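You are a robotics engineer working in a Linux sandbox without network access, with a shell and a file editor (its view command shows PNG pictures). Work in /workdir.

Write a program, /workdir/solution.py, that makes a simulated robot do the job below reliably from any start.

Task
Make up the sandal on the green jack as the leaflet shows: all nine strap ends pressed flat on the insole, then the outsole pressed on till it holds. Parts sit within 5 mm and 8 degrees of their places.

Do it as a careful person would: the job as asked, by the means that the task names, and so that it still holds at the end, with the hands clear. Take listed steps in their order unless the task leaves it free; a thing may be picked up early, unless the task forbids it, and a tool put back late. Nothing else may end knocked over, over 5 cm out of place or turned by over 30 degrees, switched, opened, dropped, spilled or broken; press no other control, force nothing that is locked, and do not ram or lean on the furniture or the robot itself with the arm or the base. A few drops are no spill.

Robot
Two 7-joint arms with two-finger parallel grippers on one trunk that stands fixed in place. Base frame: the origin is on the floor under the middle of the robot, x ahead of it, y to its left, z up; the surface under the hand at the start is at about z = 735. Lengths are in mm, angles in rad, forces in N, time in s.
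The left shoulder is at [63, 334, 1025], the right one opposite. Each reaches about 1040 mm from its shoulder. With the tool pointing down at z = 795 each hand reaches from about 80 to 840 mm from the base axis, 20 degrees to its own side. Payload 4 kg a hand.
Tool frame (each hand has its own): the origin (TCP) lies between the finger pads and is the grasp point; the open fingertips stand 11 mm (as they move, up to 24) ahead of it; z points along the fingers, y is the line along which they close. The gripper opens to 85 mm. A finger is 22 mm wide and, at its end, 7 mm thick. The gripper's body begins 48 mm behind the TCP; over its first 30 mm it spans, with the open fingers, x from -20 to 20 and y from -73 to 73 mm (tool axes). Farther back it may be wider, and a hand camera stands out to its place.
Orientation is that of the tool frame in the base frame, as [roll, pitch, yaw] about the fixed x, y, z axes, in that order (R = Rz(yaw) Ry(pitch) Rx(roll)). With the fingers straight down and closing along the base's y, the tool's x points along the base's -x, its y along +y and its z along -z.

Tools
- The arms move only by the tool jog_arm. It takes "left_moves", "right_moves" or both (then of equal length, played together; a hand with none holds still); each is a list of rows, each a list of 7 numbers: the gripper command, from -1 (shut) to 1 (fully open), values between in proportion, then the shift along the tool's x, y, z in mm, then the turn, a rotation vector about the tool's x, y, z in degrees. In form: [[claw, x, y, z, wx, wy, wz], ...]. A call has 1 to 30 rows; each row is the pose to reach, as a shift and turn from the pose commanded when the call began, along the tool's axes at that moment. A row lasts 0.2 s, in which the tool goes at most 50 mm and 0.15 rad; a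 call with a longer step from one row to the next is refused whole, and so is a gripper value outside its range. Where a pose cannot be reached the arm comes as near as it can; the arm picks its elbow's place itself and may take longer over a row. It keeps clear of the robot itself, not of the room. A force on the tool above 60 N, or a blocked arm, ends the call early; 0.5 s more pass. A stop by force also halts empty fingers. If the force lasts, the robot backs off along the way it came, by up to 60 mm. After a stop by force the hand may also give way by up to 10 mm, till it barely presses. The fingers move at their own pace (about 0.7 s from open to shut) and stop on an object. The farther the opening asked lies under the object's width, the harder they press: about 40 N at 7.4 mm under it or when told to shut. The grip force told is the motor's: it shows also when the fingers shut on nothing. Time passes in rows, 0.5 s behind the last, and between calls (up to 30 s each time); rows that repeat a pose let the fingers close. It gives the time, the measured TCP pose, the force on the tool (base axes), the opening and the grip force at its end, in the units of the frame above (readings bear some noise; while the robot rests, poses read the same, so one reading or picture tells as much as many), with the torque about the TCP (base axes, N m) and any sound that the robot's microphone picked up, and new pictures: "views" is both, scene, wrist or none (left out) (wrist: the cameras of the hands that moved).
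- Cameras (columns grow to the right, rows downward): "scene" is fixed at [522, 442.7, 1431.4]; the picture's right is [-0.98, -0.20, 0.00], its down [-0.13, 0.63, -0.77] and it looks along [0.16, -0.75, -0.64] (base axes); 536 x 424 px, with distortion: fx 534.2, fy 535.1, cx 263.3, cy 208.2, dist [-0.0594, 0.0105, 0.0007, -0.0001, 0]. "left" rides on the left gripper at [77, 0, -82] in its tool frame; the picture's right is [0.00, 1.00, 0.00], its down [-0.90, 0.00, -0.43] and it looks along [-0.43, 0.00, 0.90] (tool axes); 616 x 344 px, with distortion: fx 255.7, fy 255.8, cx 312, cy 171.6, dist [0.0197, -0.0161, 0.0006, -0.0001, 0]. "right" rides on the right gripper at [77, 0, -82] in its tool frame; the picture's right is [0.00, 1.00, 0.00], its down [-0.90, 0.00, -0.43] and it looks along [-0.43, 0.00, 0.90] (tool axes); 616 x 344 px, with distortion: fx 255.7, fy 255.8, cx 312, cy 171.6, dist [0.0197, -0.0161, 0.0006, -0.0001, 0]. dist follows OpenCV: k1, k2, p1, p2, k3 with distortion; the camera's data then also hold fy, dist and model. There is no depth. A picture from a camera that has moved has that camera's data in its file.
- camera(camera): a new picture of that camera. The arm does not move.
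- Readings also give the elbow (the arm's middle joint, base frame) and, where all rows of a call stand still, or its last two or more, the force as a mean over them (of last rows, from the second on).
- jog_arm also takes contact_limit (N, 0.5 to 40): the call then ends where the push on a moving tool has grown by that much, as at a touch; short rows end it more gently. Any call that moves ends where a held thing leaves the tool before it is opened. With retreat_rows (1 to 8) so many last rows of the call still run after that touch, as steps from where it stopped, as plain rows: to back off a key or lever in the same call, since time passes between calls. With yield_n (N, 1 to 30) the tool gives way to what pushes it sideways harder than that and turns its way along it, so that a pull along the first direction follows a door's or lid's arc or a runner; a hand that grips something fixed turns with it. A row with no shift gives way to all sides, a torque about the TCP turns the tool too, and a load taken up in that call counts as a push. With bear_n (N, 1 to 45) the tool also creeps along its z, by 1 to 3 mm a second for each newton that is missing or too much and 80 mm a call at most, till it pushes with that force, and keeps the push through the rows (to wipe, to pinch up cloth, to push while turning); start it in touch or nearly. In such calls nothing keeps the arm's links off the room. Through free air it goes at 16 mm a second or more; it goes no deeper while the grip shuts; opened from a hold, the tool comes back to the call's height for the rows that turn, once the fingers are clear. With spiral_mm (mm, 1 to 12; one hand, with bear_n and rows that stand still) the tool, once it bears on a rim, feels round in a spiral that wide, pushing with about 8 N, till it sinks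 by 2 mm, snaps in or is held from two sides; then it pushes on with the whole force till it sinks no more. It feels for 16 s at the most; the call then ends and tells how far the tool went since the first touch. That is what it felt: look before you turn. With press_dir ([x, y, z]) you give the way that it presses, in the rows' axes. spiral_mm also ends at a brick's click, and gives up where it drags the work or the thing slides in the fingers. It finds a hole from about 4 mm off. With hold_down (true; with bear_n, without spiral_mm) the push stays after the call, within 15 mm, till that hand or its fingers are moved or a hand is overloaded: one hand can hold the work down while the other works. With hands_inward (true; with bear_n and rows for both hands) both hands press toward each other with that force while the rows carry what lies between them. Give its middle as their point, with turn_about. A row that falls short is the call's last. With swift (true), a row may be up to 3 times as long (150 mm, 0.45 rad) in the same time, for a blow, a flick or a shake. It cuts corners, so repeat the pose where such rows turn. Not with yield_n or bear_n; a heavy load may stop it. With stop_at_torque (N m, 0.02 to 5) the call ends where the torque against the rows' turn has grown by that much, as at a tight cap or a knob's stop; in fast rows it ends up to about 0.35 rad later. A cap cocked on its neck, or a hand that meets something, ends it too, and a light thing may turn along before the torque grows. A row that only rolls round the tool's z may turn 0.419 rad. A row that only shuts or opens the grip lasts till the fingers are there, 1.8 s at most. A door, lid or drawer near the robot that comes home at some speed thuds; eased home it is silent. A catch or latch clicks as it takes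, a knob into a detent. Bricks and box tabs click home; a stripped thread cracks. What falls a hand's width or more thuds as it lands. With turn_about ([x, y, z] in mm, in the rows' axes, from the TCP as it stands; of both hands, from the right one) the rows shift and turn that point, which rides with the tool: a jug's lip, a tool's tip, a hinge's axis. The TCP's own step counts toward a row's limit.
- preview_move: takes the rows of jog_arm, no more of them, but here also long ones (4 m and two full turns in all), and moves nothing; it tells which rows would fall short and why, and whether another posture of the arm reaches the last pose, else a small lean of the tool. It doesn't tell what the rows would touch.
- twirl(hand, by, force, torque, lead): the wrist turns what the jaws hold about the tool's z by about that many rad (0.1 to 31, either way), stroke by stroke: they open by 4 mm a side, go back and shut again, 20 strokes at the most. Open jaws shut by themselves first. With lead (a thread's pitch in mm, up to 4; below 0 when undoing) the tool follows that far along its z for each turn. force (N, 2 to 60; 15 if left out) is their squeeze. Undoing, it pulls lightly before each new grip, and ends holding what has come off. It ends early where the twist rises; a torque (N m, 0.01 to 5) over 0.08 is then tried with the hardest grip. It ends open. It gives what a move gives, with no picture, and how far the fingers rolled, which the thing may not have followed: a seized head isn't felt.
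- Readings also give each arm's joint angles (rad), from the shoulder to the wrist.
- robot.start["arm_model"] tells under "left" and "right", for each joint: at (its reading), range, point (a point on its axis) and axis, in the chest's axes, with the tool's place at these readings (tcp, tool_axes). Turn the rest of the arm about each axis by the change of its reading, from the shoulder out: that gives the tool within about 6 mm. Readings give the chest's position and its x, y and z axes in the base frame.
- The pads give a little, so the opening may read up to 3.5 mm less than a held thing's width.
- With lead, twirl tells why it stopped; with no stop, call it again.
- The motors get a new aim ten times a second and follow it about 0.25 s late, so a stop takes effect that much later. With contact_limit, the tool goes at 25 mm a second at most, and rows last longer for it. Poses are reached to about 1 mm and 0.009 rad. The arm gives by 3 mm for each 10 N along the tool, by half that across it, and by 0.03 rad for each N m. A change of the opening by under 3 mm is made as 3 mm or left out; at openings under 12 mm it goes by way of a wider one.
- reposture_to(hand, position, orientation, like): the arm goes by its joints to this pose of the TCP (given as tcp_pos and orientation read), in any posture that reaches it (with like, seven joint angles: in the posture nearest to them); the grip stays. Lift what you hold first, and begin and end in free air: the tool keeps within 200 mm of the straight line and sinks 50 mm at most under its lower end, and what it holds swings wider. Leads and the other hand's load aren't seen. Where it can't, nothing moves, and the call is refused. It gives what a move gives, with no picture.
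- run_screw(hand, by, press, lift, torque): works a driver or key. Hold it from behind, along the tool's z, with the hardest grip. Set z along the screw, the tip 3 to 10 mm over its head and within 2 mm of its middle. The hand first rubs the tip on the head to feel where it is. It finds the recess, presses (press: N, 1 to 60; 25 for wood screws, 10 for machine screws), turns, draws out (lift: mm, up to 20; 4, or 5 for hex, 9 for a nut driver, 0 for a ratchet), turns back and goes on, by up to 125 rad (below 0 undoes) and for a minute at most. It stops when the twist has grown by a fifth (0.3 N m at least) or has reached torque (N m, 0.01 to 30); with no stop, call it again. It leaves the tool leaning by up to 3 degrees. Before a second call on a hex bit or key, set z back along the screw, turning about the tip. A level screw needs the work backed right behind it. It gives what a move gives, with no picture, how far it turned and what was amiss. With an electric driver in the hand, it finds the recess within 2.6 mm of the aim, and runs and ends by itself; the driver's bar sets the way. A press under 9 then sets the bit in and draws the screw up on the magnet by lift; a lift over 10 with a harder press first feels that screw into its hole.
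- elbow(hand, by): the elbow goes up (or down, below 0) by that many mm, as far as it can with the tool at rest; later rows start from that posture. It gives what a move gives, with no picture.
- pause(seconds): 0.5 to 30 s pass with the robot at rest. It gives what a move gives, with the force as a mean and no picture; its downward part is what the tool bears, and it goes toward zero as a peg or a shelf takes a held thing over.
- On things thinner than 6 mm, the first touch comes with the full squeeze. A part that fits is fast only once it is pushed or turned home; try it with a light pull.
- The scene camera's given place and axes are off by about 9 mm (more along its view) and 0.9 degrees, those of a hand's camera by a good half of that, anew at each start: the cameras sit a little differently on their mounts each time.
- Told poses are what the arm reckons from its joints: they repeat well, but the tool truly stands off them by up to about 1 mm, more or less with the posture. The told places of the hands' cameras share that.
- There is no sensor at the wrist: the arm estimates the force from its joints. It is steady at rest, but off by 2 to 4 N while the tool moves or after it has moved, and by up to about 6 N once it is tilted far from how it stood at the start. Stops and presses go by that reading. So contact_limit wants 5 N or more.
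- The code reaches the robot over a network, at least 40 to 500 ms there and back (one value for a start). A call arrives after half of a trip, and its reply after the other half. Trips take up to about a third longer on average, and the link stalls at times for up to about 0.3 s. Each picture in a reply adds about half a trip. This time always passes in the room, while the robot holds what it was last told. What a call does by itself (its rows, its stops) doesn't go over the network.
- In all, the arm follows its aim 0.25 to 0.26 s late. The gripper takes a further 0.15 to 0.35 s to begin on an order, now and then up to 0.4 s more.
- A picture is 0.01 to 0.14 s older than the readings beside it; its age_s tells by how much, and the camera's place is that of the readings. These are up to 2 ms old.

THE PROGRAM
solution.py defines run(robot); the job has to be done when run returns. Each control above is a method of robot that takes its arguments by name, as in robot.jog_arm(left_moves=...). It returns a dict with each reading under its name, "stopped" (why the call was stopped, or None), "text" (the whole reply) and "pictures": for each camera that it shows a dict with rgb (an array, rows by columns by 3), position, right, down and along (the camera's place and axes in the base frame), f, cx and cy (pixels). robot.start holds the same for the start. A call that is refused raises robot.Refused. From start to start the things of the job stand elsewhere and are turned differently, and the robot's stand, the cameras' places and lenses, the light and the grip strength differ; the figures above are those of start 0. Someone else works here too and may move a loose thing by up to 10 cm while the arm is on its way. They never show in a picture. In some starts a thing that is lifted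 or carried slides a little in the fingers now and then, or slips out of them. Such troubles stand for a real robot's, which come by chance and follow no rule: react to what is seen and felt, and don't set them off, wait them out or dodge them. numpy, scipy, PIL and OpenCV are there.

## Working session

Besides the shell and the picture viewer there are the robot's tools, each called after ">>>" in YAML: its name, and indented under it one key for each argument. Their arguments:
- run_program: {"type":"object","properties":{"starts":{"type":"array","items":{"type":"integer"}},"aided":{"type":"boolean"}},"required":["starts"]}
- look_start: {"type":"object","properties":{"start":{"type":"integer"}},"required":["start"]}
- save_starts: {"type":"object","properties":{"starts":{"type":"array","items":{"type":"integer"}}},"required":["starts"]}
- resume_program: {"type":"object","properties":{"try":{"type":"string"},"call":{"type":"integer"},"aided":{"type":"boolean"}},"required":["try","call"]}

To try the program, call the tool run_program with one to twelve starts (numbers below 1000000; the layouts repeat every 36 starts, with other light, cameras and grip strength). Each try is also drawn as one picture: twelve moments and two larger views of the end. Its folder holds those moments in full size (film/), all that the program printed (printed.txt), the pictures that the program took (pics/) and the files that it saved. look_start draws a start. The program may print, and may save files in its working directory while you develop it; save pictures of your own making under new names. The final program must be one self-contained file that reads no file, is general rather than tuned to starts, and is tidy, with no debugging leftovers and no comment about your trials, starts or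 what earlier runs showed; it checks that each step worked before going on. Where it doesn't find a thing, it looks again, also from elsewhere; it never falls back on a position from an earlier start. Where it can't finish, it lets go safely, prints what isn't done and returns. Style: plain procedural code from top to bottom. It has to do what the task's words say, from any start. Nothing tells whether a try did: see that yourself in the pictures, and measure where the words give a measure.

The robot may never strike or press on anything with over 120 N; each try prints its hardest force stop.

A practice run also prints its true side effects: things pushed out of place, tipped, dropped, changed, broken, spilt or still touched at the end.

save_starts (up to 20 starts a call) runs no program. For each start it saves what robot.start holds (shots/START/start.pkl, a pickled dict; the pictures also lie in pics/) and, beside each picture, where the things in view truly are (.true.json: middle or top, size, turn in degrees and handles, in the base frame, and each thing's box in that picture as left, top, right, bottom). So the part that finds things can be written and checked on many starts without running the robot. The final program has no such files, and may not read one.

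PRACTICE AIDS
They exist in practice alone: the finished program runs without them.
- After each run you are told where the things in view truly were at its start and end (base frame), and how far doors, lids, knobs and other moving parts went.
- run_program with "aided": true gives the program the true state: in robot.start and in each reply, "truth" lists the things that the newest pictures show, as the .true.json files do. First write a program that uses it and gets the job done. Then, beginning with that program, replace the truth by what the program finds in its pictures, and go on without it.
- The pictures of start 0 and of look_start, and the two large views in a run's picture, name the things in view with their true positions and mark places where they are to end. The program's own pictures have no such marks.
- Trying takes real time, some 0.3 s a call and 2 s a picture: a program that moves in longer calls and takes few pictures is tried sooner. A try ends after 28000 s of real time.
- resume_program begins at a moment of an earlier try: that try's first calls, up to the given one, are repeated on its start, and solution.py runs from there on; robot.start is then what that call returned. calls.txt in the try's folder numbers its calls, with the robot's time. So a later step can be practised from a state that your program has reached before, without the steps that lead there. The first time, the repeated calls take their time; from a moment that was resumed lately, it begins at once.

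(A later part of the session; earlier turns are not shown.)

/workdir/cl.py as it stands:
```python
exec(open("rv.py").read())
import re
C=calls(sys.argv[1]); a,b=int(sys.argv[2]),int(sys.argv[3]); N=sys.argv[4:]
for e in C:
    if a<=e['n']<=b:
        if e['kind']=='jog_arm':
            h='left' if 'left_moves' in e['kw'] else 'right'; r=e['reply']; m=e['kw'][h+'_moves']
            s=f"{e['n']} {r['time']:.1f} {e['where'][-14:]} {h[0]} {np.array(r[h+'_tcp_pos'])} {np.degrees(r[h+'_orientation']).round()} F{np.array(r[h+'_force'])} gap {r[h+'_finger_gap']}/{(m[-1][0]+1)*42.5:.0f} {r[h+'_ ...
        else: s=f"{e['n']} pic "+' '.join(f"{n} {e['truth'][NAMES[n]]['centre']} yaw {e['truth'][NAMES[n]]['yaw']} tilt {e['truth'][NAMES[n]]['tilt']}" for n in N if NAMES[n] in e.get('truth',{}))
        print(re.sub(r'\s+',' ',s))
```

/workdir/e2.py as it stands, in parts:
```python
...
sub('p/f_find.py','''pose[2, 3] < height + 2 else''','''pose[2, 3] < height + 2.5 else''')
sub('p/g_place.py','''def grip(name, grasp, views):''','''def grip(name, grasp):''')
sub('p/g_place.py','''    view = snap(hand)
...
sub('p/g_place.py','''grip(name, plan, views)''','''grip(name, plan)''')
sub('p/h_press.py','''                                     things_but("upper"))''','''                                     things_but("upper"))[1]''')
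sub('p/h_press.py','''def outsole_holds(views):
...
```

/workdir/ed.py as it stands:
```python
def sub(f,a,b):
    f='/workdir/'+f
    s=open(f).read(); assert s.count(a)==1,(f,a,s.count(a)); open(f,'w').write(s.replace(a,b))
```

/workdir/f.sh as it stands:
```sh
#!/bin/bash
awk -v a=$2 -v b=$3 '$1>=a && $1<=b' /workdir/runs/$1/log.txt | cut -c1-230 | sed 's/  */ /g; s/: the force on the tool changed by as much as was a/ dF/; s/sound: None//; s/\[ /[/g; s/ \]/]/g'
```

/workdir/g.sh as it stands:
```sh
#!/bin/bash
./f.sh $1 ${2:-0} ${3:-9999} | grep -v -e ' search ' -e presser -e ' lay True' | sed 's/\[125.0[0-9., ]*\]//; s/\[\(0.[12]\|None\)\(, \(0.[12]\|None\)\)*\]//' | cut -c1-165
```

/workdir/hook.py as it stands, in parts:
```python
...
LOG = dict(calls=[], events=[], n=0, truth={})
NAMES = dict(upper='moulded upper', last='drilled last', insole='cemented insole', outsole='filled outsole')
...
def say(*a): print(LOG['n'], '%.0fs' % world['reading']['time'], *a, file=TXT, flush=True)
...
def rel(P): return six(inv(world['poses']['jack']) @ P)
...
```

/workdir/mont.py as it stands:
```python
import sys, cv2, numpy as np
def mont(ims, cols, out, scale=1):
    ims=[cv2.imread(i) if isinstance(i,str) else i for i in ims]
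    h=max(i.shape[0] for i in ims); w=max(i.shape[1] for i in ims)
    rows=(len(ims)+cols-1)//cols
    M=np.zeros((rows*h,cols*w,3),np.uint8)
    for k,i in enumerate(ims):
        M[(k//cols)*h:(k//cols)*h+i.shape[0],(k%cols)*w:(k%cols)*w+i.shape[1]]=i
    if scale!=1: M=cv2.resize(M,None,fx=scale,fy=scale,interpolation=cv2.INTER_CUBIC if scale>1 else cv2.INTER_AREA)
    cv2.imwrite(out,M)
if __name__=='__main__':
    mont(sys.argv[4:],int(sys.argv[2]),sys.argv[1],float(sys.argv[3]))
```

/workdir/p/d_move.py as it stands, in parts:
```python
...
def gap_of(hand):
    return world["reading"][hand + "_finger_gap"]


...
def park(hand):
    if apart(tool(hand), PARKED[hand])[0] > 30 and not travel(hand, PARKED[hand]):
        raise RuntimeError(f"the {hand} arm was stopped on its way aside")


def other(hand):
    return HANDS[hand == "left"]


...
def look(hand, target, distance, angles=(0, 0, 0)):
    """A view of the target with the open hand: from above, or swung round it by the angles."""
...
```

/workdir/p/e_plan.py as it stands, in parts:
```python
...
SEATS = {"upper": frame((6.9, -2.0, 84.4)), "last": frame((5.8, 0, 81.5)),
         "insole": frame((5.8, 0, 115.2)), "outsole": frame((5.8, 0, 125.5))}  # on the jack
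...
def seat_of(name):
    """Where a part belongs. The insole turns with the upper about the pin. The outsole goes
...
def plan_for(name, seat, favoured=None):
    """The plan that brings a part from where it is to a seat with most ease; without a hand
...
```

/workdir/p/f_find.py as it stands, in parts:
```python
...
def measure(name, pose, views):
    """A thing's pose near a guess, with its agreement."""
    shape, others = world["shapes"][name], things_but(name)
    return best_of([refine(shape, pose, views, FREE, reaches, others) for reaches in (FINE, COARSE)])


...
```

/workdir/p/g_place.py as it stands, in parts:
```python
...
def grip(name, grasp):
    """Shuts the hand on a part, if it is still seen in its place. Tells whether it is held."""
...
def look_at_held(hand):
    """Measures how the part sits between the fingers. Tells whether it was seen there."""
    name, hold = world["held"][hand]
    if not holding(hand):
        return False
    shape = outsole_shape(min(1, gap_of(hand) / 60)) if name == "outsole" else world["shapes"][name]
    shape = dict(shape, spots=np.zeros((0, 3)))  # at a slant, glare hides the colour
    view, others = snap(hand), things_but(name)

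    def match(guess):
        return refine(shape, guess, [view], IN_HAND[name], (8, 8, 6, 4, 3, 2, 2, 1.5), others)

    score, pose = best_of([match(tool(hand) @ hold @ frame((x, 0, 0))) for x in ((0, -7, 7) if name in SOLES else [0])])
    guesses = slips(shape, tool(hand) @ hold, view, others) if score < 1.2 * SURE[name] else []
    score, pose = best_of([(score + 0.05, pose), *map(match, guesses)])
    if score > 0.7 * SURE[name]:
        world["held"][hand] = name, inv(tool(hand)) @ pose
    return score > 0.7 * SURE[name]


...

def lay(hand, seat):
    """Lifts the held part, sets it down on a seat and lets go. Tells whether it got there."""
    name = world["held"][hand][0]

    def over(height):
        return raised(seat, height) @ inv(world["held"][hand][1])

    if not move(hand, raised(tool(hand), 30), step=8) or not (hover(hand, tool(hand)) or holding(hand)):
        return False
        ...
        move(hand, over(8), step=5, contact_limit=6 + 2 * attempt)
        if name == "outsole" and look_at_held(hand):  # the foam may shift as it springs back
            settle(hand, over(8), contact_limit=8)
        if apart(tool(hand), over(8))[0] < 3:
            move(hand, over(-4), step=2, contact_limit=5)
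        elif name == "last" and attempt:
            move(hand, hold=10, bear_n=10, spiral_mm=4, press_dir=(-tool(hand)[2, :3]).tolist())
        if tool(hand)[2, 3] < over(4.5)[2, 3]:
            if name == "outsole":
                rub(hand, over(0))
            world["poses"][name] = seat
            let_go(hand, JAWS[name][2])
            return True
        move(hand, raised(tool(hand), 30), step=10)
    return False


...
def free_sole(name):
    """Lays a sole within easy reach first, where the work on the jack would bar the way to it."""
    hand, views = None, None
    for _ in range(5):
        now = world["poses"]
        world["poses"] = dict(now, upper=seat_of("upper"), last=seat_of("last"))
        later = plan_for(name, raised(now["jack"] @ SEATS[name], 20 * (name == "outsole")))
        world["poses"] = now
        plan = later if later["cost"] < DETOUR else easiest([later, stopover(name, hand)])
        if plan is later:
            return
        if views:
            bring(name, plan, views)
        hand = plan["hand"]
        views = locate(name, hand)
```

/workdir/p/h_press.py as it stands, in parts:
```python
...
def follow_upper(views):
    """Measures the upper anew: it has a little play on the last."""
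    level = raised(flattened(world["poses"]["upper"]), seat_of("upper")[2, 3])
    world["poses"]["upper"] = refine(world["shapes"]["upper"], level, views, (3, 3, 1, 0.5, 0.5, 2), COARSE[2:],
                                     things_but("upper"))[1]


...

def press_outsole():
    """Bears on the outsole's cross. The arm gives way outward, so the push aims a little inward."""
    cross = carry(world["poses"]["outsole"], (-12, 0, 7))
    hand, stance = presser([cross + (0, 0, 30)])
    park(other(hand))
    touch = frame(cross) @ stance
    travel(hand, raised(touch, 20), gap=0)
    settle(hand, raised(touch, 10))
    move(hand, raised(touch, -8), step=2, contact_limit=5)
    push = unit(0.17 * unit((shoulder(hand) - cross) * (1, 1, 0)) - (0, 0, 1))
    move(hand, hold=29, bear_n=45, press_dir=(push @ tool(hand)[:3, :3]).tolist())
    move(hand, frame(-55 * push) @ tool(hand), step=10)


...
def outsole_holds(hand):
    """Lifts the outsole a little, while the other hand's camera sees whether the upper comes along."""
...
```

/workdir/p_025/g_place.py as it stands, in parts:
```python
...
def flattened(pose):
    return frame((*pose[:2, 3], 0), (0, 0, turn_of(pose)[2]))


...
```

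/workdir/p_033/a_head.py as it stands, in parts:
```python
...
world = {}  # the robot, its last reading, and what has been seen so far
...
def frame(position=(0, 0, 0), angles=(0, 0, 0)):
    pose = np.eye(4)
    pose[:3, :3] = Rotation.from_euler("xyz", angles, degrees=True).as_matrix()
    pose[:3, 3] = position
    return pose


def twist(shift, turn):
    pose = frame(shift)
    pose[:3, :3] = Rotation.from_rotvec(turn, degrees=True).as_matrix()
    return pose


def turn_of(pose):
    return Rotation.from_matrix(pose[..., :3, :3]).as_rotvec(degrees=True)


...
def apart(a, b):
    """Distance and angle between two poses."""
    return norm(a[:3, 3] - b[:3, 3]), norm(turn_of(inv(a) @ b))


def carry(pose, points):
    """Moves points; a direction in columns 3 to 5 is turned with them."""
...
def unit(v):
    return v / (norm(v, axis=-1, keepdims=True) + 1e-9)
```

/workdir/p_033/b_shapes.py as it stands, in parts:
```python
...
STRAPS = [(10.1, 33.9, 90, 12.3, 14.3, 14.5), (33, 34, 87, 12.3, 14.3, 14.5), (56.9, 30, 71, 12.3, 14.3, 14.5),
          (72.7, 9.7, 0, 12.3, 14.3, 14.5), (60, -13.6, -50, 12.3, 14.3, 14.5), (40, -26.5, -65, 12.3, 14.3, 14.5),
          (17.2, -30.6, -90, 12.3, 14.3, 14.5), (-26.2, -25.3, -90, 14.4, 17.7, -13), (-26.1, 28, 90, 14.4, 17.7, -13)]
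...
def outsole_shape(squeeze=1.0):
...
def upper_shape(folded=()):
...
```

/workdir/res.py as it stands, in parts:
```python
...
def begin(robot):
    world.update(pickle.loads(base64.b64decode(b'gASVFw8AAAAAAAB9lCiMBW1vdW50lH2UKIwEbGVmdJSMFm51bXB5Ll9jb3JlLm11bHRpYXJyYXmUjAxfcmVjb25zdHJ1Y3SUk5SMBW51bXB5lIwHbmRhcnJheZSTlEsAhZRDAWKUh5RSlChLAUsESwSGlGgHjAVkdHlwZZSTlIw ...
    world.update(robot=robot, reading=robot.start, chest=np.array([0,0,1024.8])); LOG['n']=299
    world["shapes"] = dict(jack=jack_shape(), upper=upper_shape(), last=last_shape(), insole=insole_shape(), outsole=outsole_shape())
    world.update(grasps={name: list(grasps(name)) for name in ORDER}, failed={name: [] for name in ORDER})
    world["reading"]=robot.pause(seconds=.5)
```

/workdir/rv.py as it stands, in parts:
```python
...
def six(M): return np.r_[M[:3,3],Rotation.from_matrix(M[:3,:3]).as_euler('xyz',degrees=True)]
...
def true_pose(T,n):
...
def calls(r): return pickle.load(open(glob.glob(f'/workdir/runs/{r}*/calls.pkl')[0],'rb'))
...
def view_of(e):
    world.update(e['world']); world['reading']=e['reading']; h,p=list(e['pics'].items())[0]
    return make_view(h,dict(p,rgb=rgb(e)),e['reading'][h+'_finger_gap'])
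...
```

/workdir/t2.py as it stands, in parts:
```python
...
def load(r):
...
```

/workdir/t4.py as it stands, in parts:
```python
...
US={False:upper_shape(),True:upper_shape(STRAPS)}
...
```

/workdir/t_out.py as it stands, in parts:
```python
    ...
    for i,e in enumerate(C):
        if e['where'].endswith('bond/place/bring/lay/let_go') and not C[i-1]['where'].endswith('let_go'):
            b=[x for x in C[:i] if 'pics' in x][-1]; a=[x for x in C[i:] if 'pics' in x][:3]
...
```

```bash
cd /workdir && export OMP_NUM_THREADS=1 OPENBLAS_NUM_THREADS=1; cat > t6.py <<'E'
exec(open("rv.py").read())
import re
world['shapes']['upper']=US=upper_shape(STRAPS); MID=(-26.15,1.35,34.5); A=[]
for d in sorted(glob.glob('runs/03[0134]*_start*/calls.pkl')):
    r=d.split('/')[1]; C=pickle.load(open(d,'rb'))
    for i,e in enumerate(C):
        if e['where'].endswith('bond/place/bring/lay/let_go') and not C[i-1]['where'].endswith('let_go'):
            B=[x for x in C[:i] if 'pics' in x]; b=B[-1]; a=[x for x in C[i:] if 'pics' in x][:3]
            f=[x for x in B if x['where'].startswith('bond/locate')][-3:]
            if not a or not f or any(x['where'].endswith('lay/let_go') for x in C[f[-1]['n']:i]): continue
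            TA={}; [TA.update(x['truth']) for x in a]; TF={}; [TF.update(x['truth']) for x in f]
            h=list(b['pics'])[0]; view_of(b); S=seat_of('outsole'); U=world['poses']['upper']
            def y(P,p=MID): return carry(inv(S)@P,p)[1]
            OM=(-26,0,-7)
            e1=y(U)-y(true_pose(TF,'upper')); O=true_pose(TA,'outsole'); e2=y(O,OM); e3=y(true_pose(TA,'upper'))-y(true_pose(TF,'upper'))
            V=[view_of(x) for x in a]; Om=measure('outsole',world['poses']['outsole'],V)[1]; world['poses']['outsole']=Om
            follow_upper(V); m=y(world['poses']['upper'])-y(Om,OM)
            A.append([e1,e2,e2*0+y(U),e3,y(true_pose(TA,'upper'))-e2,m,six(Om)[3],Om[2,3]-world['poses']['upper'][2,3],O[2,3]])
            print(r.replace('_start','/'),list(f[0]['pics'])[0][0],h[0],np.array(A[-1]))
A=np.array(A); np.set_printoptions(precision=2); print(A.mean(0),A.std(0),(A[:,1]-A[:,0]).std(),(A[:,1]-A[:,0]).mean(),(A[:,5]-A[:,4]).std())
E
python t6.py
```

```text
030/10 r r [  0.1   0.3   0.    0.2  -0.2  -0.9   0.2  41.8 861. ]
030/12 l l [  1.1  -0.8   0.   -0.2  -0.6   0.1   0.2  41.  861. ]
030/13 l l [ -0.4  -0.4  -0.   -0.7   0.1  -0.1   0.4  40.1 860. ]
030/4 r r [ -0.3   0.7  -0.    0.6   0.1  -0.   -0.1  42.4 861. ]
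031/14 l l [  0.5  -0.8   0.    0.2   0.6   0.5  -0.1  41.4 861. ]
031/15 l l [ -0.2   0.4  -0.   -0.5  -0.7  -0.1   0.2  40.2 860. ]
031/16 l l [ -0.5  -0.    0.   -0.7  -0.2   0.8  -0.4  41.6 861. ]
031/17 l l [  0.4  -0.8  -0.    0.2   0.6   0.6  -0.2  41.1 861. ]
031/18 l l [ -0.7   0.9  -0.    0.2   0.    0.8  -0.2  41.1 861. ]
031/19 l l [ -0.    0.7  -0.   -0.1  -0.8  -0.1  -0.2  42.2 861. ]
031/32 l l [  0.2  -1.    0.   -0.6   0.2   0.9   0.4  41.1 861. ]
031/34 l l [  0.2  -1.7  -0.   -0.2   1.3   0.6   0.4  41.5 860. ]
031/34 r r [ -0.2   0.   -0.   -0.1   0.1   0.7   0.1  39.9 860. ]
031/34 r r [  0.5   1.6  -0.    1.1  -1.   -1.5   0.4  42.2 861. ]
033/21 l l [  0.7  -0.5  -0.    0.7   0.4   0.6   0.2  41.7 861. ]
033/22 r r [  0.4   0.8  -0.    0.9  -0.4  -1.9   0.4  41.8 861. ]
033/23 l l [ -0.3  -0.4  -0.7  -0.   -0.   -0.    0.2  40.3 860. ]
033/24 l r [  1.   -1.4  -0.    0.5   0.9   1.4  -0.5  42.3 862. ]
033/24 r r [  0.9  -2.9   0.   -1.2   0.7   0.8  -0.1  41.6 861. ]
033/26 l l [  0.9  -1.1  -1.   -0.   -0.8   0.   -0.2  41.2 861. ]
033/27 l l [  0.4   0.   -0.3  -0.1  -0.8  -1.    0.3  41.2 861. ]
033/28 r r [ -0.1   1.   -0.    1.    0.1  -0.4   0.2  41.9 861. ]
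034/24 l l [  1.3  -1.2  -0.9  -1.   -2.   -1.6   1.1  41.1 862. ]
034/24 r r [  0.8  -1.2  -0.   -1.2  -0.9  -1.    0.3  41.8 861. ]
034/25 r r [  0.2   0.1  -0.1   0.9   0.5  -0.8   0.5  42.2 861. ]
034/26 l l [  0.9  -1.1   0.    1.    1.1   1.6  -0.6  41.4 862. ]
034/26 r r [ -0.1  -1.1   0.   -0.9   0.2   0.6   0.1  41.3 861. ]
034/29 l l [  1.   -0.1   0.    0.9  -0.    0.4  -0.1  41.4 861. ]
034/29 r r [  0.1  -0.1  -0.    0.8   0.8   0.3  -0.7  41.6 861. ]
034/30 l l [  0.2   1.2  -0.    0.6  -0.8  -0.4   0.1  42.4 861. ]
034/35 l l [ -0.8   1.2  -0.    0.8   0.3   0.4  -0.6  41.2 861. ]
[  0.26  -0.24  -0.1    0.09  -0.03   0.04   0.06  41.41 860.94] [0.55 0.99 0.26 0.69 0.71 0.85 0.37 0.65 0.5 ] 1.371421339158688 -0.5010760264630227 0.609658817552471
```

```bash
cd /workdir && export OMP_NUM_THREADS=1 OPENBLAS_NUM_THREADS=1; python cl.py 034_start26 366 378 outsole insole last | cut -c1-175 | grep -v travel; ./g.sh 034_start26 340 383; python cl.py 034_start30 284 295 outsole insole last | cut -c1-175 | grep -v travel
```

```text
366 732.6 ing/lay/settle r [599.9 -64.9 908.8] [179. -9. 10.] F[-0.3 -0.6 0.4] gap 43.3/40 13.1N n2 
367 733.9 ing/lay/settle r [599.8 -65. 908.9] [179. -9. 9.] F[-0.6 0. 0.2] gap 43.3/40 12.3N n2 
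368 735.7 lace/bring/lay r [600.3 -63.6 884.9] [179. -9. 9.] F[ 0.2 0.4 -0.5] gap 57.3/40 48.1N n5 
369 pic outsole [625.0, -60.0, 869.0] yaw 10.0 tilt 2 insole [625.0, -60.0, 850.0] yaw 9.0 tilt 0 last [625.0, -60.0, 816.0] yaw 10.0 tilt 0
370 738.2 ing/lay/settle r [600. -65.8 882.9] [179. -8. 9.] F[-1.4 -0.1 -0.6] gap 58.0/40 47.9N n2 
371 739.4 ing/lay/settle r [600.7 -64.3 880.8] [179. -8. 9.] F[-1.4 -0.9 -0.6] gap 58.0/40 47.6N n2 
372 740.6 ing/lay/settle r [599.8 -64.3 882.7] [179. -8. 9.] F[-0.7 -0.9 -0.1] gap 58.0/40 47.7N n2 
373 742.7 lace/bring/lay r [600.2 -64.3 877.7] [179. -9. 9.] F[-0.8 -0.7 2.7] gap 58.0/40 47.9N n7 row 6 (right hand): the force on the tool 
374 745.9 /bring/lay/rub r [599.7 -64.3 877.8] [179. -8. 9.] F[-0.8 -0.4 1.7] gap 58.0/40 48.1N n12 
375 748.2 ing/lay/let_go r [599.1 -64.8 875.9] [179. -7. 9.] F[-0.9 1.3 -0.5] gap 74.3/74 0.1N n5 
376 749.8 ing/lay/let_go r [599.3 -64.7 921.3] [179. -7. 9.] F[-0.3 2.1 -1.5] gap 74.3/74 0.1N n4 
378 pic outsole [622.0, -62.0, 861.0] yaw 10.0 tilt 0 insole [622.0, -62.0, 850.0] yaw 10.0 tilt 0 last [625.0, -60.0, 816.0] yaw 10.0 tilt 0
345 690s measure insole 0.71 rel [4.3 0.5 115.6 0.5 0.2 -1.2] err [-1. -0.1 -0.1 0.5 0.2 0.3] tilt 0
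351 703s measure outsole 0.92 rel [-211.7 -219.3 8.6 0.1 0.3 -70.4] err [-0.5 -0.2 0.9 0.1 0.3 0.1] tilt 0
357 717s grip outsole right True score 0.80 gap 43.5 13.1 roll -0 pitch -10 yaw -0 flip 0 cost -2.0
361 723s held True 0.78 gap 43.3 rel [-211.6 -220.3 189.5 1.4 -0.8 -69.9] err [-0.5 0. 0.8 1.4 -0.8 -0.4] tilt 0
363 727s held True 0.75 gap 43.3 rel [5.3 -1.2 186.6 0.1 0. -1.5] err [0.1 -0.7 0.9 0.1 0. 0.] tilt 2
365 731s held True 0.75 gap 43.3 rel [3.9 -0.1 161.5 0.1 -0. -1.5] err [-0.4 -0.9 0.8 0.1 -0. 0.] tilt 2
369 736s held True 0.61 gap 57.3 rel [4.8 0.8 136.8 0. -0.8 -1.] err [-0.5 0.3 2.1 0. -0.8 -0.5] tilt 2
373 741s bond/place/bring/lay right stop: row 6 (right hand) dF  F [-0.8, -0.7, 2.7] at [600.2, -64.3, 877.7] gap 58.0
382 759s measure outsole 0.82 rel [1.4 -1. 126.8 0.1 0.1 -0.7] err [-0.6 -0.2 0.1 0.1 0.1 -0.3] tilt 0
382 759s PLACED outsole u[6.7 -1.8 85.1 0.3] l[5.3 0.6 81.7 -0.5] i[2. -0.9 115.7 -0.5] o[2. -0.9 126.7 -0.5] 
284 535.7 ing/lay/settle l [ 651.6 -118.8 911.4] [-179. -18. 9.] F[-0.9 -0.5 0. ] gap 44.4/40 14.7N n2 
285 537.5 lace/bring/lay l [ 650.4 -119.2 886.6] [-179. -18. 9.] F[-1.2 -0.4 -1.6] gap 58.0/40 37.0N n5 
286 pic outsole [675.0, -115.0, 870.0] yaw 13.0 tilt 2 insole [674.0, -114.0, 850.0] yaw 14.0 tilt 0 last [674.0, -113.0, 816.0] yaw 15.0 tilt 0
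287 539.3 ing/lay/settle l [ 648.9 -120.2 885. ] [-180. -21. 9.] F[-0.1 -1.8 -0.7] gap 58.3/40 36.7N n2 
288 540.5 ing/lay/settle l [ 649.1 -119.6 883.5] [-179. -21. 9.] F[-0.1 -2. 0.3] gap 58.3/40 36.2N n2 
289 541.7 ing/lay/settle l [ 648.2 -119.5 884.4] [-180. -21. 9.] F[-1. -1.3 -0.7] gap 58.3/40 37.0N n2 
290 544.1 lace/bring/lay l [ 649.8 -120.5 877.4] [-180. -21. 9.] F[-1.7 -0.9 0.8] gap 58.3/40 36.8N n7 row 7 (left hand): the force on the tool 
291 547.3 /bring/lay/rub l [ 648.1 -118.6 877.8] [-179. -21. 9.] F[-0.1 -1. 3.4] gap 58.3/40 36.7N n12 
292 549.5 ing/lay/let_go l [ 647.7 -119.3 876.4] [-179. -21. 9.] F[-1.3 -0.1 0.2] gap 74.0/74 0.1N n5 
293 551.1 ing/lay/let_go l [ 648.1 -120.1 921.2] [-179. -21. 9.] F[ 0.6 -0.1 0. ] gap 74.4/74 0.0N n4 
295 pic outsole [673.0, -113.0, 861.0] yaw 14.0 tilt 0 insole [672.0, -113.0, 850.0] yaw 16.0 tilt 0 last [674.0, -113.0, 816.0] yaw 15.0 tilt 0
```

```bash
cd /workdir && export OMP_NUM_THREADS=1 OPENBLAS_NUM_THREADS=1; python - <<'E'
from ed import sub
sub('p/g_place.py','''    shape = outsole_shape(min(1, gap_of(hand) / 60)) if name == "outsole" else world["shapes"][name]
''','''    squeezed = name == "outsole" and gap_of(hand) < 56
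    shape = outsole_shape(gap_of(hand) / 60) if squeezed else world["shapes"][name]
''')
E
cat > x.py <<'E'
_rub=rub; MODE={}
def rub(h,p):
    if MODE['rub']: _rub(h,p)
def _run(robot):
    begin(robot); world['shapes']['upper']=upper_shape(STRAPS); hand='left'; MID=(-26.15,1.35,34.5); T={}
    def truth():
        for roll in (-25,25,0): look(hand,world['poses']['outsole'][:3,3],235,(roll,0,0)); T.update(LOG['truth'])
    truth()
    for off in (1.8,-1.8,2.4,-2.4,1.8,-1.8):
        for r in (0,1):
            MODE['rub']=r
            world['poses']['outsole']=true_pose('outsole',T); U=true_pose('upper',T)
            seat=world['poses']['jack']@SEATS['outsole']; seat=seat@frame((0,carry(inv(seat)@U,MID)[1]+off,0))
            plan=plan_for('outsole',seat,hand)
            if not grip('outsole',plan): return
            lay(plan['hand'],seat); park(other(hand)); truth(); O=true_pose('outsole',T)
            say('RESULT',off,r,'mid %.1f'%carry(inv(O)@true_pose('upper',T),MID)[1],'before %.1f'%carry(inv(O)@U,MID)[1],T[NAMES['outsole']]['centre'][2],T[NAMES['outsole']]['tilt'],*[rel(true_pose(n,T))[[0,1,5]] for n in ('upper','insole','outsole')])
E
grep "PLACED outsole" runs/034_start35/log.txt | cut -c1-30; python resume.py 034_start35 282 > res.py; ./mk.sh hook.py res.py x.py
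```

```text
282 557s PLACED outsole u[ 7. 
1539 solution.py
```

>>> resume_program:
  try: "034_start35"
  call: 282
  aided: true

```text
start 35: the program ran to its end; ended at 1128 s after 362 calls; force stops 0; side effects: none; picture: runs/037_start35/film.png
truly, at the start (base frame, mm): moulded upper middle [616.0, 9.0, 769.0], turned 142.0 degrees; drilled last middle [683.0, -251.0, 786.0], turned -26.0 degrees; cemented insole middle [812.0, -174.0, 749.0], turned -94.0 degrees; filled outsole middle [688.0, 48.0, 742.0], turned -83.0 degrees; fifth strap end middle [577.0, 61.0, 810.0], turned to 125.0 degrees (shut 0.0, open 125.0); fourth strap end middle [550.0, 48.0, 810.0], turned to 125.0 degrees (shut 0.0, open 125.0); sixth strap end middle [602.0, 59.0, 810.0], turned to 125.0 degrees (shut 0.0, open 125.0); third strap end middle [550.0, 18.0, 810.0], turned to 125.0 degrees (shut 0.0, open 125.0); seventh strap end middle [624.0, 47.0, 810.0], turned to 125.0 degrees (shut 0.0, open 125.0); second strap end middle [567.0, -1.0, 810.0], turned to 125.0 degrees (shut 0.0, open 125.0); first strap end middle [585.0, -15.0, 810.0], turned to 125.0 degrees (shut 0.0, open 125.0); eighth strap end middle [656.0, 18.0, 811.0], turned to 125.0 degrees (shut 0.0, open 125.0); toe rest middle [507.0, 67.0, 753.0], turned 7.0 degrees; ninth strap end middle [617.0, -33.0, 811.0], turned to 125.0 degrees (shut 0.0, open 125.0); polishing cloth middle [567.0, 334.0, 755.0], its own corners [[535.0, 449.0, 738.0], [564.0, 351.0, 736.0], [667.0, 235.0, 736.0], [517.0, 369.0, 748.0]], 20% lying open; left footbed middle [642.0, -402.0, 750.0], turned 5.0 degrees
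truly, at the end (base frame, mm): moulded upper middle [651.0, -102.0, 819.0], turned 6.0 degrees; drilled last middle [650.0, -99.0, 816.0], turned 5.0 degrees; cemented insole middle [648.0, -101.0, 850.0], turned 6.0 degrees; filled outsole middle [652.0, -101.0, 860.0], turned 5.0 degrees; ninth strap end middle [623.0, -85.0, 854.0], turned to 0.2 degrees (shut 0.0, open 125.0); first strap end middle [658.0, -74.0, 854.0], turned to 0.2 degrees (shut 0.0, open 125.0); peg block middle [661.0, -242.0, 753.0], turned -26.0 degrees; toe rest middle [507.0, 67.0, 753.0], turned 7.0 degrees; rib rest middle [811.0, -173.0, 741.0], turned -94.0 degrees; left footbed middle [642.0, -402.0, 750.0], turned 5.0 degrees; rib rest middle [641.0, -402.0, 741.0], turned 5.0 degrees; leaflet middle [967.0, -72.0, 868.0], turned -85.0 degrees; left toe strap middle [770.0, -385.0, 759.0], turned 5.0 degrees; left tread sole middle [651.0, -501.0, 742.0], turned 5.0 degrees; left instep strap middle [845.0, -376.0, 758.0], turned 5.0 degrees
truly, parts that move: fifth strap end turns from 0 (shut) to 125 (open) degrees: 125 at the start, -0.5 to 125 on the way, 0.2 at the end; fourth strap end turns from 0 (shut) to 125 (open) degrees: 125 at the start, -0.4 to 125 on the way, 0.2 at the end; sixth strap end turns from 0 (shut) to 125 (open) degrees: 125 at the start, -0.6 to 125 on the way, 0.2 at the end; third strap end turns from 0 (shut) to 125 (open) degrees: 125 at the start, -0.4 to 125 on the way, 0.2 at the end; seventh strap end turns from 0 (shut) to 125 (open) degrees: 125 at the start, -0.4 to 125 on the way, 0.2 at the end; second strap end turns from 0 (shut) to 125 (open) degrees: 125 at the start, -0.5 to 125 on the way, 0.2 at the end; first strap end turns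 from 0 (shut) to 125 (open) degrees: 125 at the start, -0.5 to 125.4 on the way, 0.2 at the end; eighth strap end turns from 0 (shut) to 125 (open) degrees: 125 at the start, -2 to 125 on the way, 0.2 at the end
```

```bash
cd /workdir && grep RESULT runs/037_start35/log.txt | sed 's/  */ /g' | cut -c1-200; grep held runs/037_start35/log.txt | sed 's/  */ /g' | head -8
```

```text
317 613s RESULT 1.8 0 mid -2.3 before -2.1 862.0 1 [ 6.6 -0.1 1.1] [4.9 0. 1.1] [5.2 3. 0.1]
350 664s RESULT 1.8 1 mid -0.7 before -1.3 860.0 0 [5.8 0. 0.2] [ 3.8 -0.9 2.1] [5.1 2. 0.1]
381 710s RESULT -1.8 0 mid 1.3 before 1.3 862.0 1 [5.8 0. 0.2] [ 3.8 -0.9 2.1] [ 5.9 -0. 0.1]
412 757s RESULT -1.8 1 mid 1.2 before 0.3 862.0 1 [ 5.8 0.7 -0.3] [2.9 0.2 1.1] [5. 1. 0.1]
439 798s RESULT 2.4 0 mid -3.3 before -2.7 861.0 2 [ 5.7 0.2 -0.1] [2.9 0.2 1.1] [6.3 4.9 0.1]
470 848s RESULT 2.4 1 mid -2.8 before -1.3 861.0 2 [ 6.5 -1.1 0.3] [2.9 0.2 1.1] [6.2 2.9 0.1]
498 891s RESULT -2.4 0 mid 2.2 before 2.2 861.0 2 [ 6.1 -1.1 0.3] [2.9 0.2 1.1] [ 5.7 -2. 0.1]
525 935s RESULT -2.4 1 mid 1.9 before 1.2 861.0 2 [ 6.1 -0.2 0.5] [3. 1.2 1.1] [ 5.8 -1. 0.1]
557 986s RESULT 1.8 0 mid -1.9 before -1.2 862.0 1 [ 5.6 -0.9 0.7] [3. 1.2 1.1] [5.1 2. 0.1]
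585 1032s RESULT 1.8 1 mid -1.9 before -1.9 861.0 2 [ 5.6 -1. 0.5] [2.9 0.2 1.1] [5.1 2. 0.1]
611 1074s RESULT -1.8 0 mid 1.2 before 1.2 861.0 2 [ 5.6 -1. 0.5] [2.9 0.2 1.1] [ 5.8 -1. 0.1]
644 1127s RESULT -1.8 1 mid 0.5 before 0.2 860.0 0 [ 5.8 -0.7 0.9] [2.9 0.2 1.1] [ 6.9 -0.1 0.1]
299 586s held True 0.77 gap 58.8 rel [ 5.4 -0.5 188.4 0. 0.2 0.9] err [ 0.4 -0.6 -1.3 -0. 0.2 -0.2] tilt 0
301 589s held True 0.76 gap 58.8 rel [ 5.6 2.8 188.2 0.2 -0.1 0.1] err [ 0.5 -0.3 -1.5 0.2 -0.1 0. ] tilt 0
303 592s held True 0.77 gap 58.8 rel [ 6.3 2.5 160. 0.2 -0. 0.1] err [ 1.1 -0.6 -1.7 0.2 -0. -0. ] tilt 0
308 598s held True 0.75 gap 58.8 rel [ 5.7 2.7 133.8 -0.4 -0.1 0.1] err [ 0.6 -0.4 -0.9 -0.4 -0.1 0. ] tilt 0
328 630s held True 0.77 gap 58.8 rel [ 6.1 1.6 187.7 0. 0.8 0. ] err [ 1. -0.4 -1. 0. 0.8 -0.1] tilt 1
330 632s held True 0.76 gap 58.8 rel [ 5.3 2.7 187.5 -0.3 -0.1 0.1] err [ 0.1 -0.4 -1.2 -0.3 -0.1 0. ] tilt 0
332 635s held True 0.76 gap 58.8 rel [ 5.5 2.3 160.2 0.2 -0. 0.1] err [ 0.3 -0.7 -1.5 0.2 -0. -0. ] tilt 0
337 641s held True 0.76 gap 58.8 rel [ 6.3 2.9 133.2 -0.2 0.3 0. ] err [ 0.2 -0. -1.4 -0.2 0.3 -0. ] tilt 0
```

```bash
cd /workdir && export OMP_NUM_THREADS=1 OPENBLAS_NUM_THREADS=1; cat > t7.py <<'E'
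exec(open("rv.py").read())
np.set_printoptions(precision=2)
R={a:[] for a in (1,.5,.3,.15)}; big=0
for d in sorted(glob.glob('runs/034*_start*/calls.pkl')):
    C=pickle.load(open(d,'rb'))
    for al in R:
        aim={}
        for e in C:
            if e['kind']!='jog_arm': continue
            h='left' if 'left_moves' in e['kw'] else 'right'; m=e['kw'][h+'_moves'][-1]; r=e['reply']
            T=frame(r[h+'_tcp_pos'],np.degrees(r[h+'_orientation']))
            if h in aim and not r['stopped'] and 'bear_n' not in e['kw']:
                A=aim[h]@twist(m[1:4],m[4:]); E=inv(A)@T
                if 'lay' in e['where'] and 'let_go' not in e['where'] and 'rub' not in e['where'] and 'hover' not in e['where']: R[al].append(np.r_[E[:3,3],turn_of(E)])
                aim[h]=A@twist(E[:3,3]*al,turn_of(E)*al) if max(apart(A,T))<2.5 else T
            else: aim[h]=T
for al,A in R.items(): A=np.array(A); print(al,len(A),1.48*np.median(abs(A),0),np.percentile(norm(A[:,:3],axis=1),[50,90,99]))
E
python t7.py
```

```text
1 233 [0.39 0.42 0.54 0.17 0.17 0.16] [0.7  1.2  3.03]
0.5 233 [0.33 0.42 0.44 0.16 0.15 0.15] [0.58 0.98 2.95]
0.3 233 [0.32 0.41 0.44 0.17 0.15 0.15] [0.56 0.96 2.95]
0.15 233 [0.32 0.37 0.44 0.18 0.16 0.16] [0.58 1.04 2.95]
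```

```bash
cd /workdir && export OMP_NUM_THREADS=1 OPENBLAS_NUM_THREADS=1; cat > e3.py <<'E'
from ed import sub
s=open('p/g_place.py').read()
a=s.index('def rub('); b=s.index('def lay(')
open('p/g_place.py','w').write(s[:a]+s[b:])
sub('p/g_place.py','''            if name == "outsole":
                rub(hand, over(0))
''','')
sub('p/h_press.py','unit(0.17 *','unit(0.3 *')
sub('p/h_press.py','''    press_outsole()
    if outsole_holds(hand):
        return True
''','''    distance, angle = apart(flattened(world["poses"]["outsole"]), flattened(seat_of("insole")))
    if distance < 3.8 and angle < 5:
        press_outsole()
        if outsole_holds(hand):
            return True
''')
sub('p/i_run.py','for _ in range(5):','for _ in range(6):')
E
python e3.py; ./mk.sh hook.py
python - <<'E'
import glob,re,collections
G=collections.Counter()
for f in sorted(glob.glob('/workdir/runs/0[2-3]*/log.txt')):
    n=None
    if f.split('/')[3][:3] in('035','036','037'): continue
    for l in open(f):
        w=l.split()
        if len(w)>5 and w[2]=='grip' and w[5]=='True': n=w[3]; G[n]+=1
        if 'held thing left' in l: print(f.split('/')[3],w[0],n,w[2][-24:],l.split(' at ')[-1].strip(), l.split('sound:')[1][:30])
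        if len(w)>5 and w[2]=='held' and w[3]=='False' and float(w[6])<5: print(f.split('/')[3],w[0],n,'empty')
print(G)
E
```

```text
1507 solution.py
021_start9 382 None bond/place/take [736.5, -111.0, 760.2] gap 40.9  None F [0.4, 1.2, -0.9] at [7
025_start31 277 outsole bond/place/lay/travel [776.7, -154.8, 883.6] gap 21.2  None F [0.2, -1.5, -0.3] at [
026_start1 266 insole bond/place/bring/grip [778.1, 22.1, 759.8] gap 39.5  None F [-1.3, 0.7, 1.6] at [7
026_start2 254 insole bond/place/bring/grip [711.1, 168.7, 760.3] gap 46.8  None F [-1.7, 1.4, 0.3] at [7
026_start32 62 insole free_insole/bring/lay [897.0, 11.9, 783.4] gap 0.0  None F [-0.5, -1.0, 1.2] at [
027_start11 61 None free_sole/bring/grip [714.2, 61.9, 760.2] gap 41.6  None F [2.5, -0.2, 0.9] at [7
027_start11 83 outsole free_sole/bring/lay [376.5, -368.1, 773.8] gap 27.5  None F [0.6, 1.5, 2.1] at [37
027_start3 58 None free_sole/bring/grip [786.3, -34.8, 762.3] gap 40.0  None F [-0.3, -0.6, 2.3] at [
027_start3 87 outsole free_sole/bring/grip [601.4, 65.9, 760.9] gap 39.2  None F [-0.1, -0.8, 0.9] at [
027_start32 89 outsole free_sole/bring/grip [611.3, -235.2, 760.5] gap 41.6  None F [-0.1, 0.2, 1.8] at [6
027_start33 182 outsole free_sole/bring/grip [767.5, 65.6, 761.1] gap 44.4  None F [0.8, 2.3, 1.0] at [76
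027_start4 93 outsole free_sole/bring/grip [379.1, -417.9, 760.2] gap 40.9  None F [-1.9, -0.7, 2.8] at [
027_start7 88 outsole free_sole/bring/grip [357.0, -127.6, 760.4] gap 40.5  None F [1.0, 0.4, 0.6] at [35
027_start7 357 insole bond/place/bring/grip [356.1, -127.0, 759.6] gap 39.5  None F [-1.7, 0.1, 2.6] at [3
027_start8 126 outsole free_sole/bring/grip [675.0, 65.6, 760.3] gap 42.0  None F [2.4, 0.8, 3.1] at [67
030_start12 239 insole bond/place/bring/grip [730.6, 1.0, 759.8] gap 42.6  None F [-0.5, 3.0, 1.7] at [7
030_start13 246 insole bond/place/bring/grip [755.3, -102.0, 760.7] gap 38.4  None F [-1.2, 1.0, -0.4] at [
033_start22 259 insole bond/place/bring/grip [716.0, 8.0, 759.2] gap 56.8  None F [-0.3, 2.2, 1.3] at [7
033_start23 155 insole place/bring/lay/travel [512.9, -187.6, 907.6] gap 19.5  None F [-0.3, -0.2, 1.0] at [
033_start24 233 outsole bond/place/bring/lay [757.6, -13.0, 789.9] gap 58.0  None F [-1.9, -0.9, -1.2] at 
033_start24 266 outsole bond/place/bring/lay [688.5, 1.0, 777.2] gap 48.0  None F [-0.5, -0.5, -3.1] at 
033_start26 253 outsole d/place/bring/lay/travel [703.8, 67.6, 911.6] gap 48.0  None F [0.2, 0.9, 0.2] at [70
034_start29 545 outsole e/bring/lay/hover/travel [489.0, -293.8, 950.4] gap 39.3  None F [0.3, 1.2, 1.8] at [48
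034_start30 129 insole place/bring/lay [769.6, -185.2, 796.4] gap 0.0  None F [-0.5, 0.0, -2.0] at [
Counter({'outsole': 151, 'insole': 81, 'last': 50, 'upper': 49})
```

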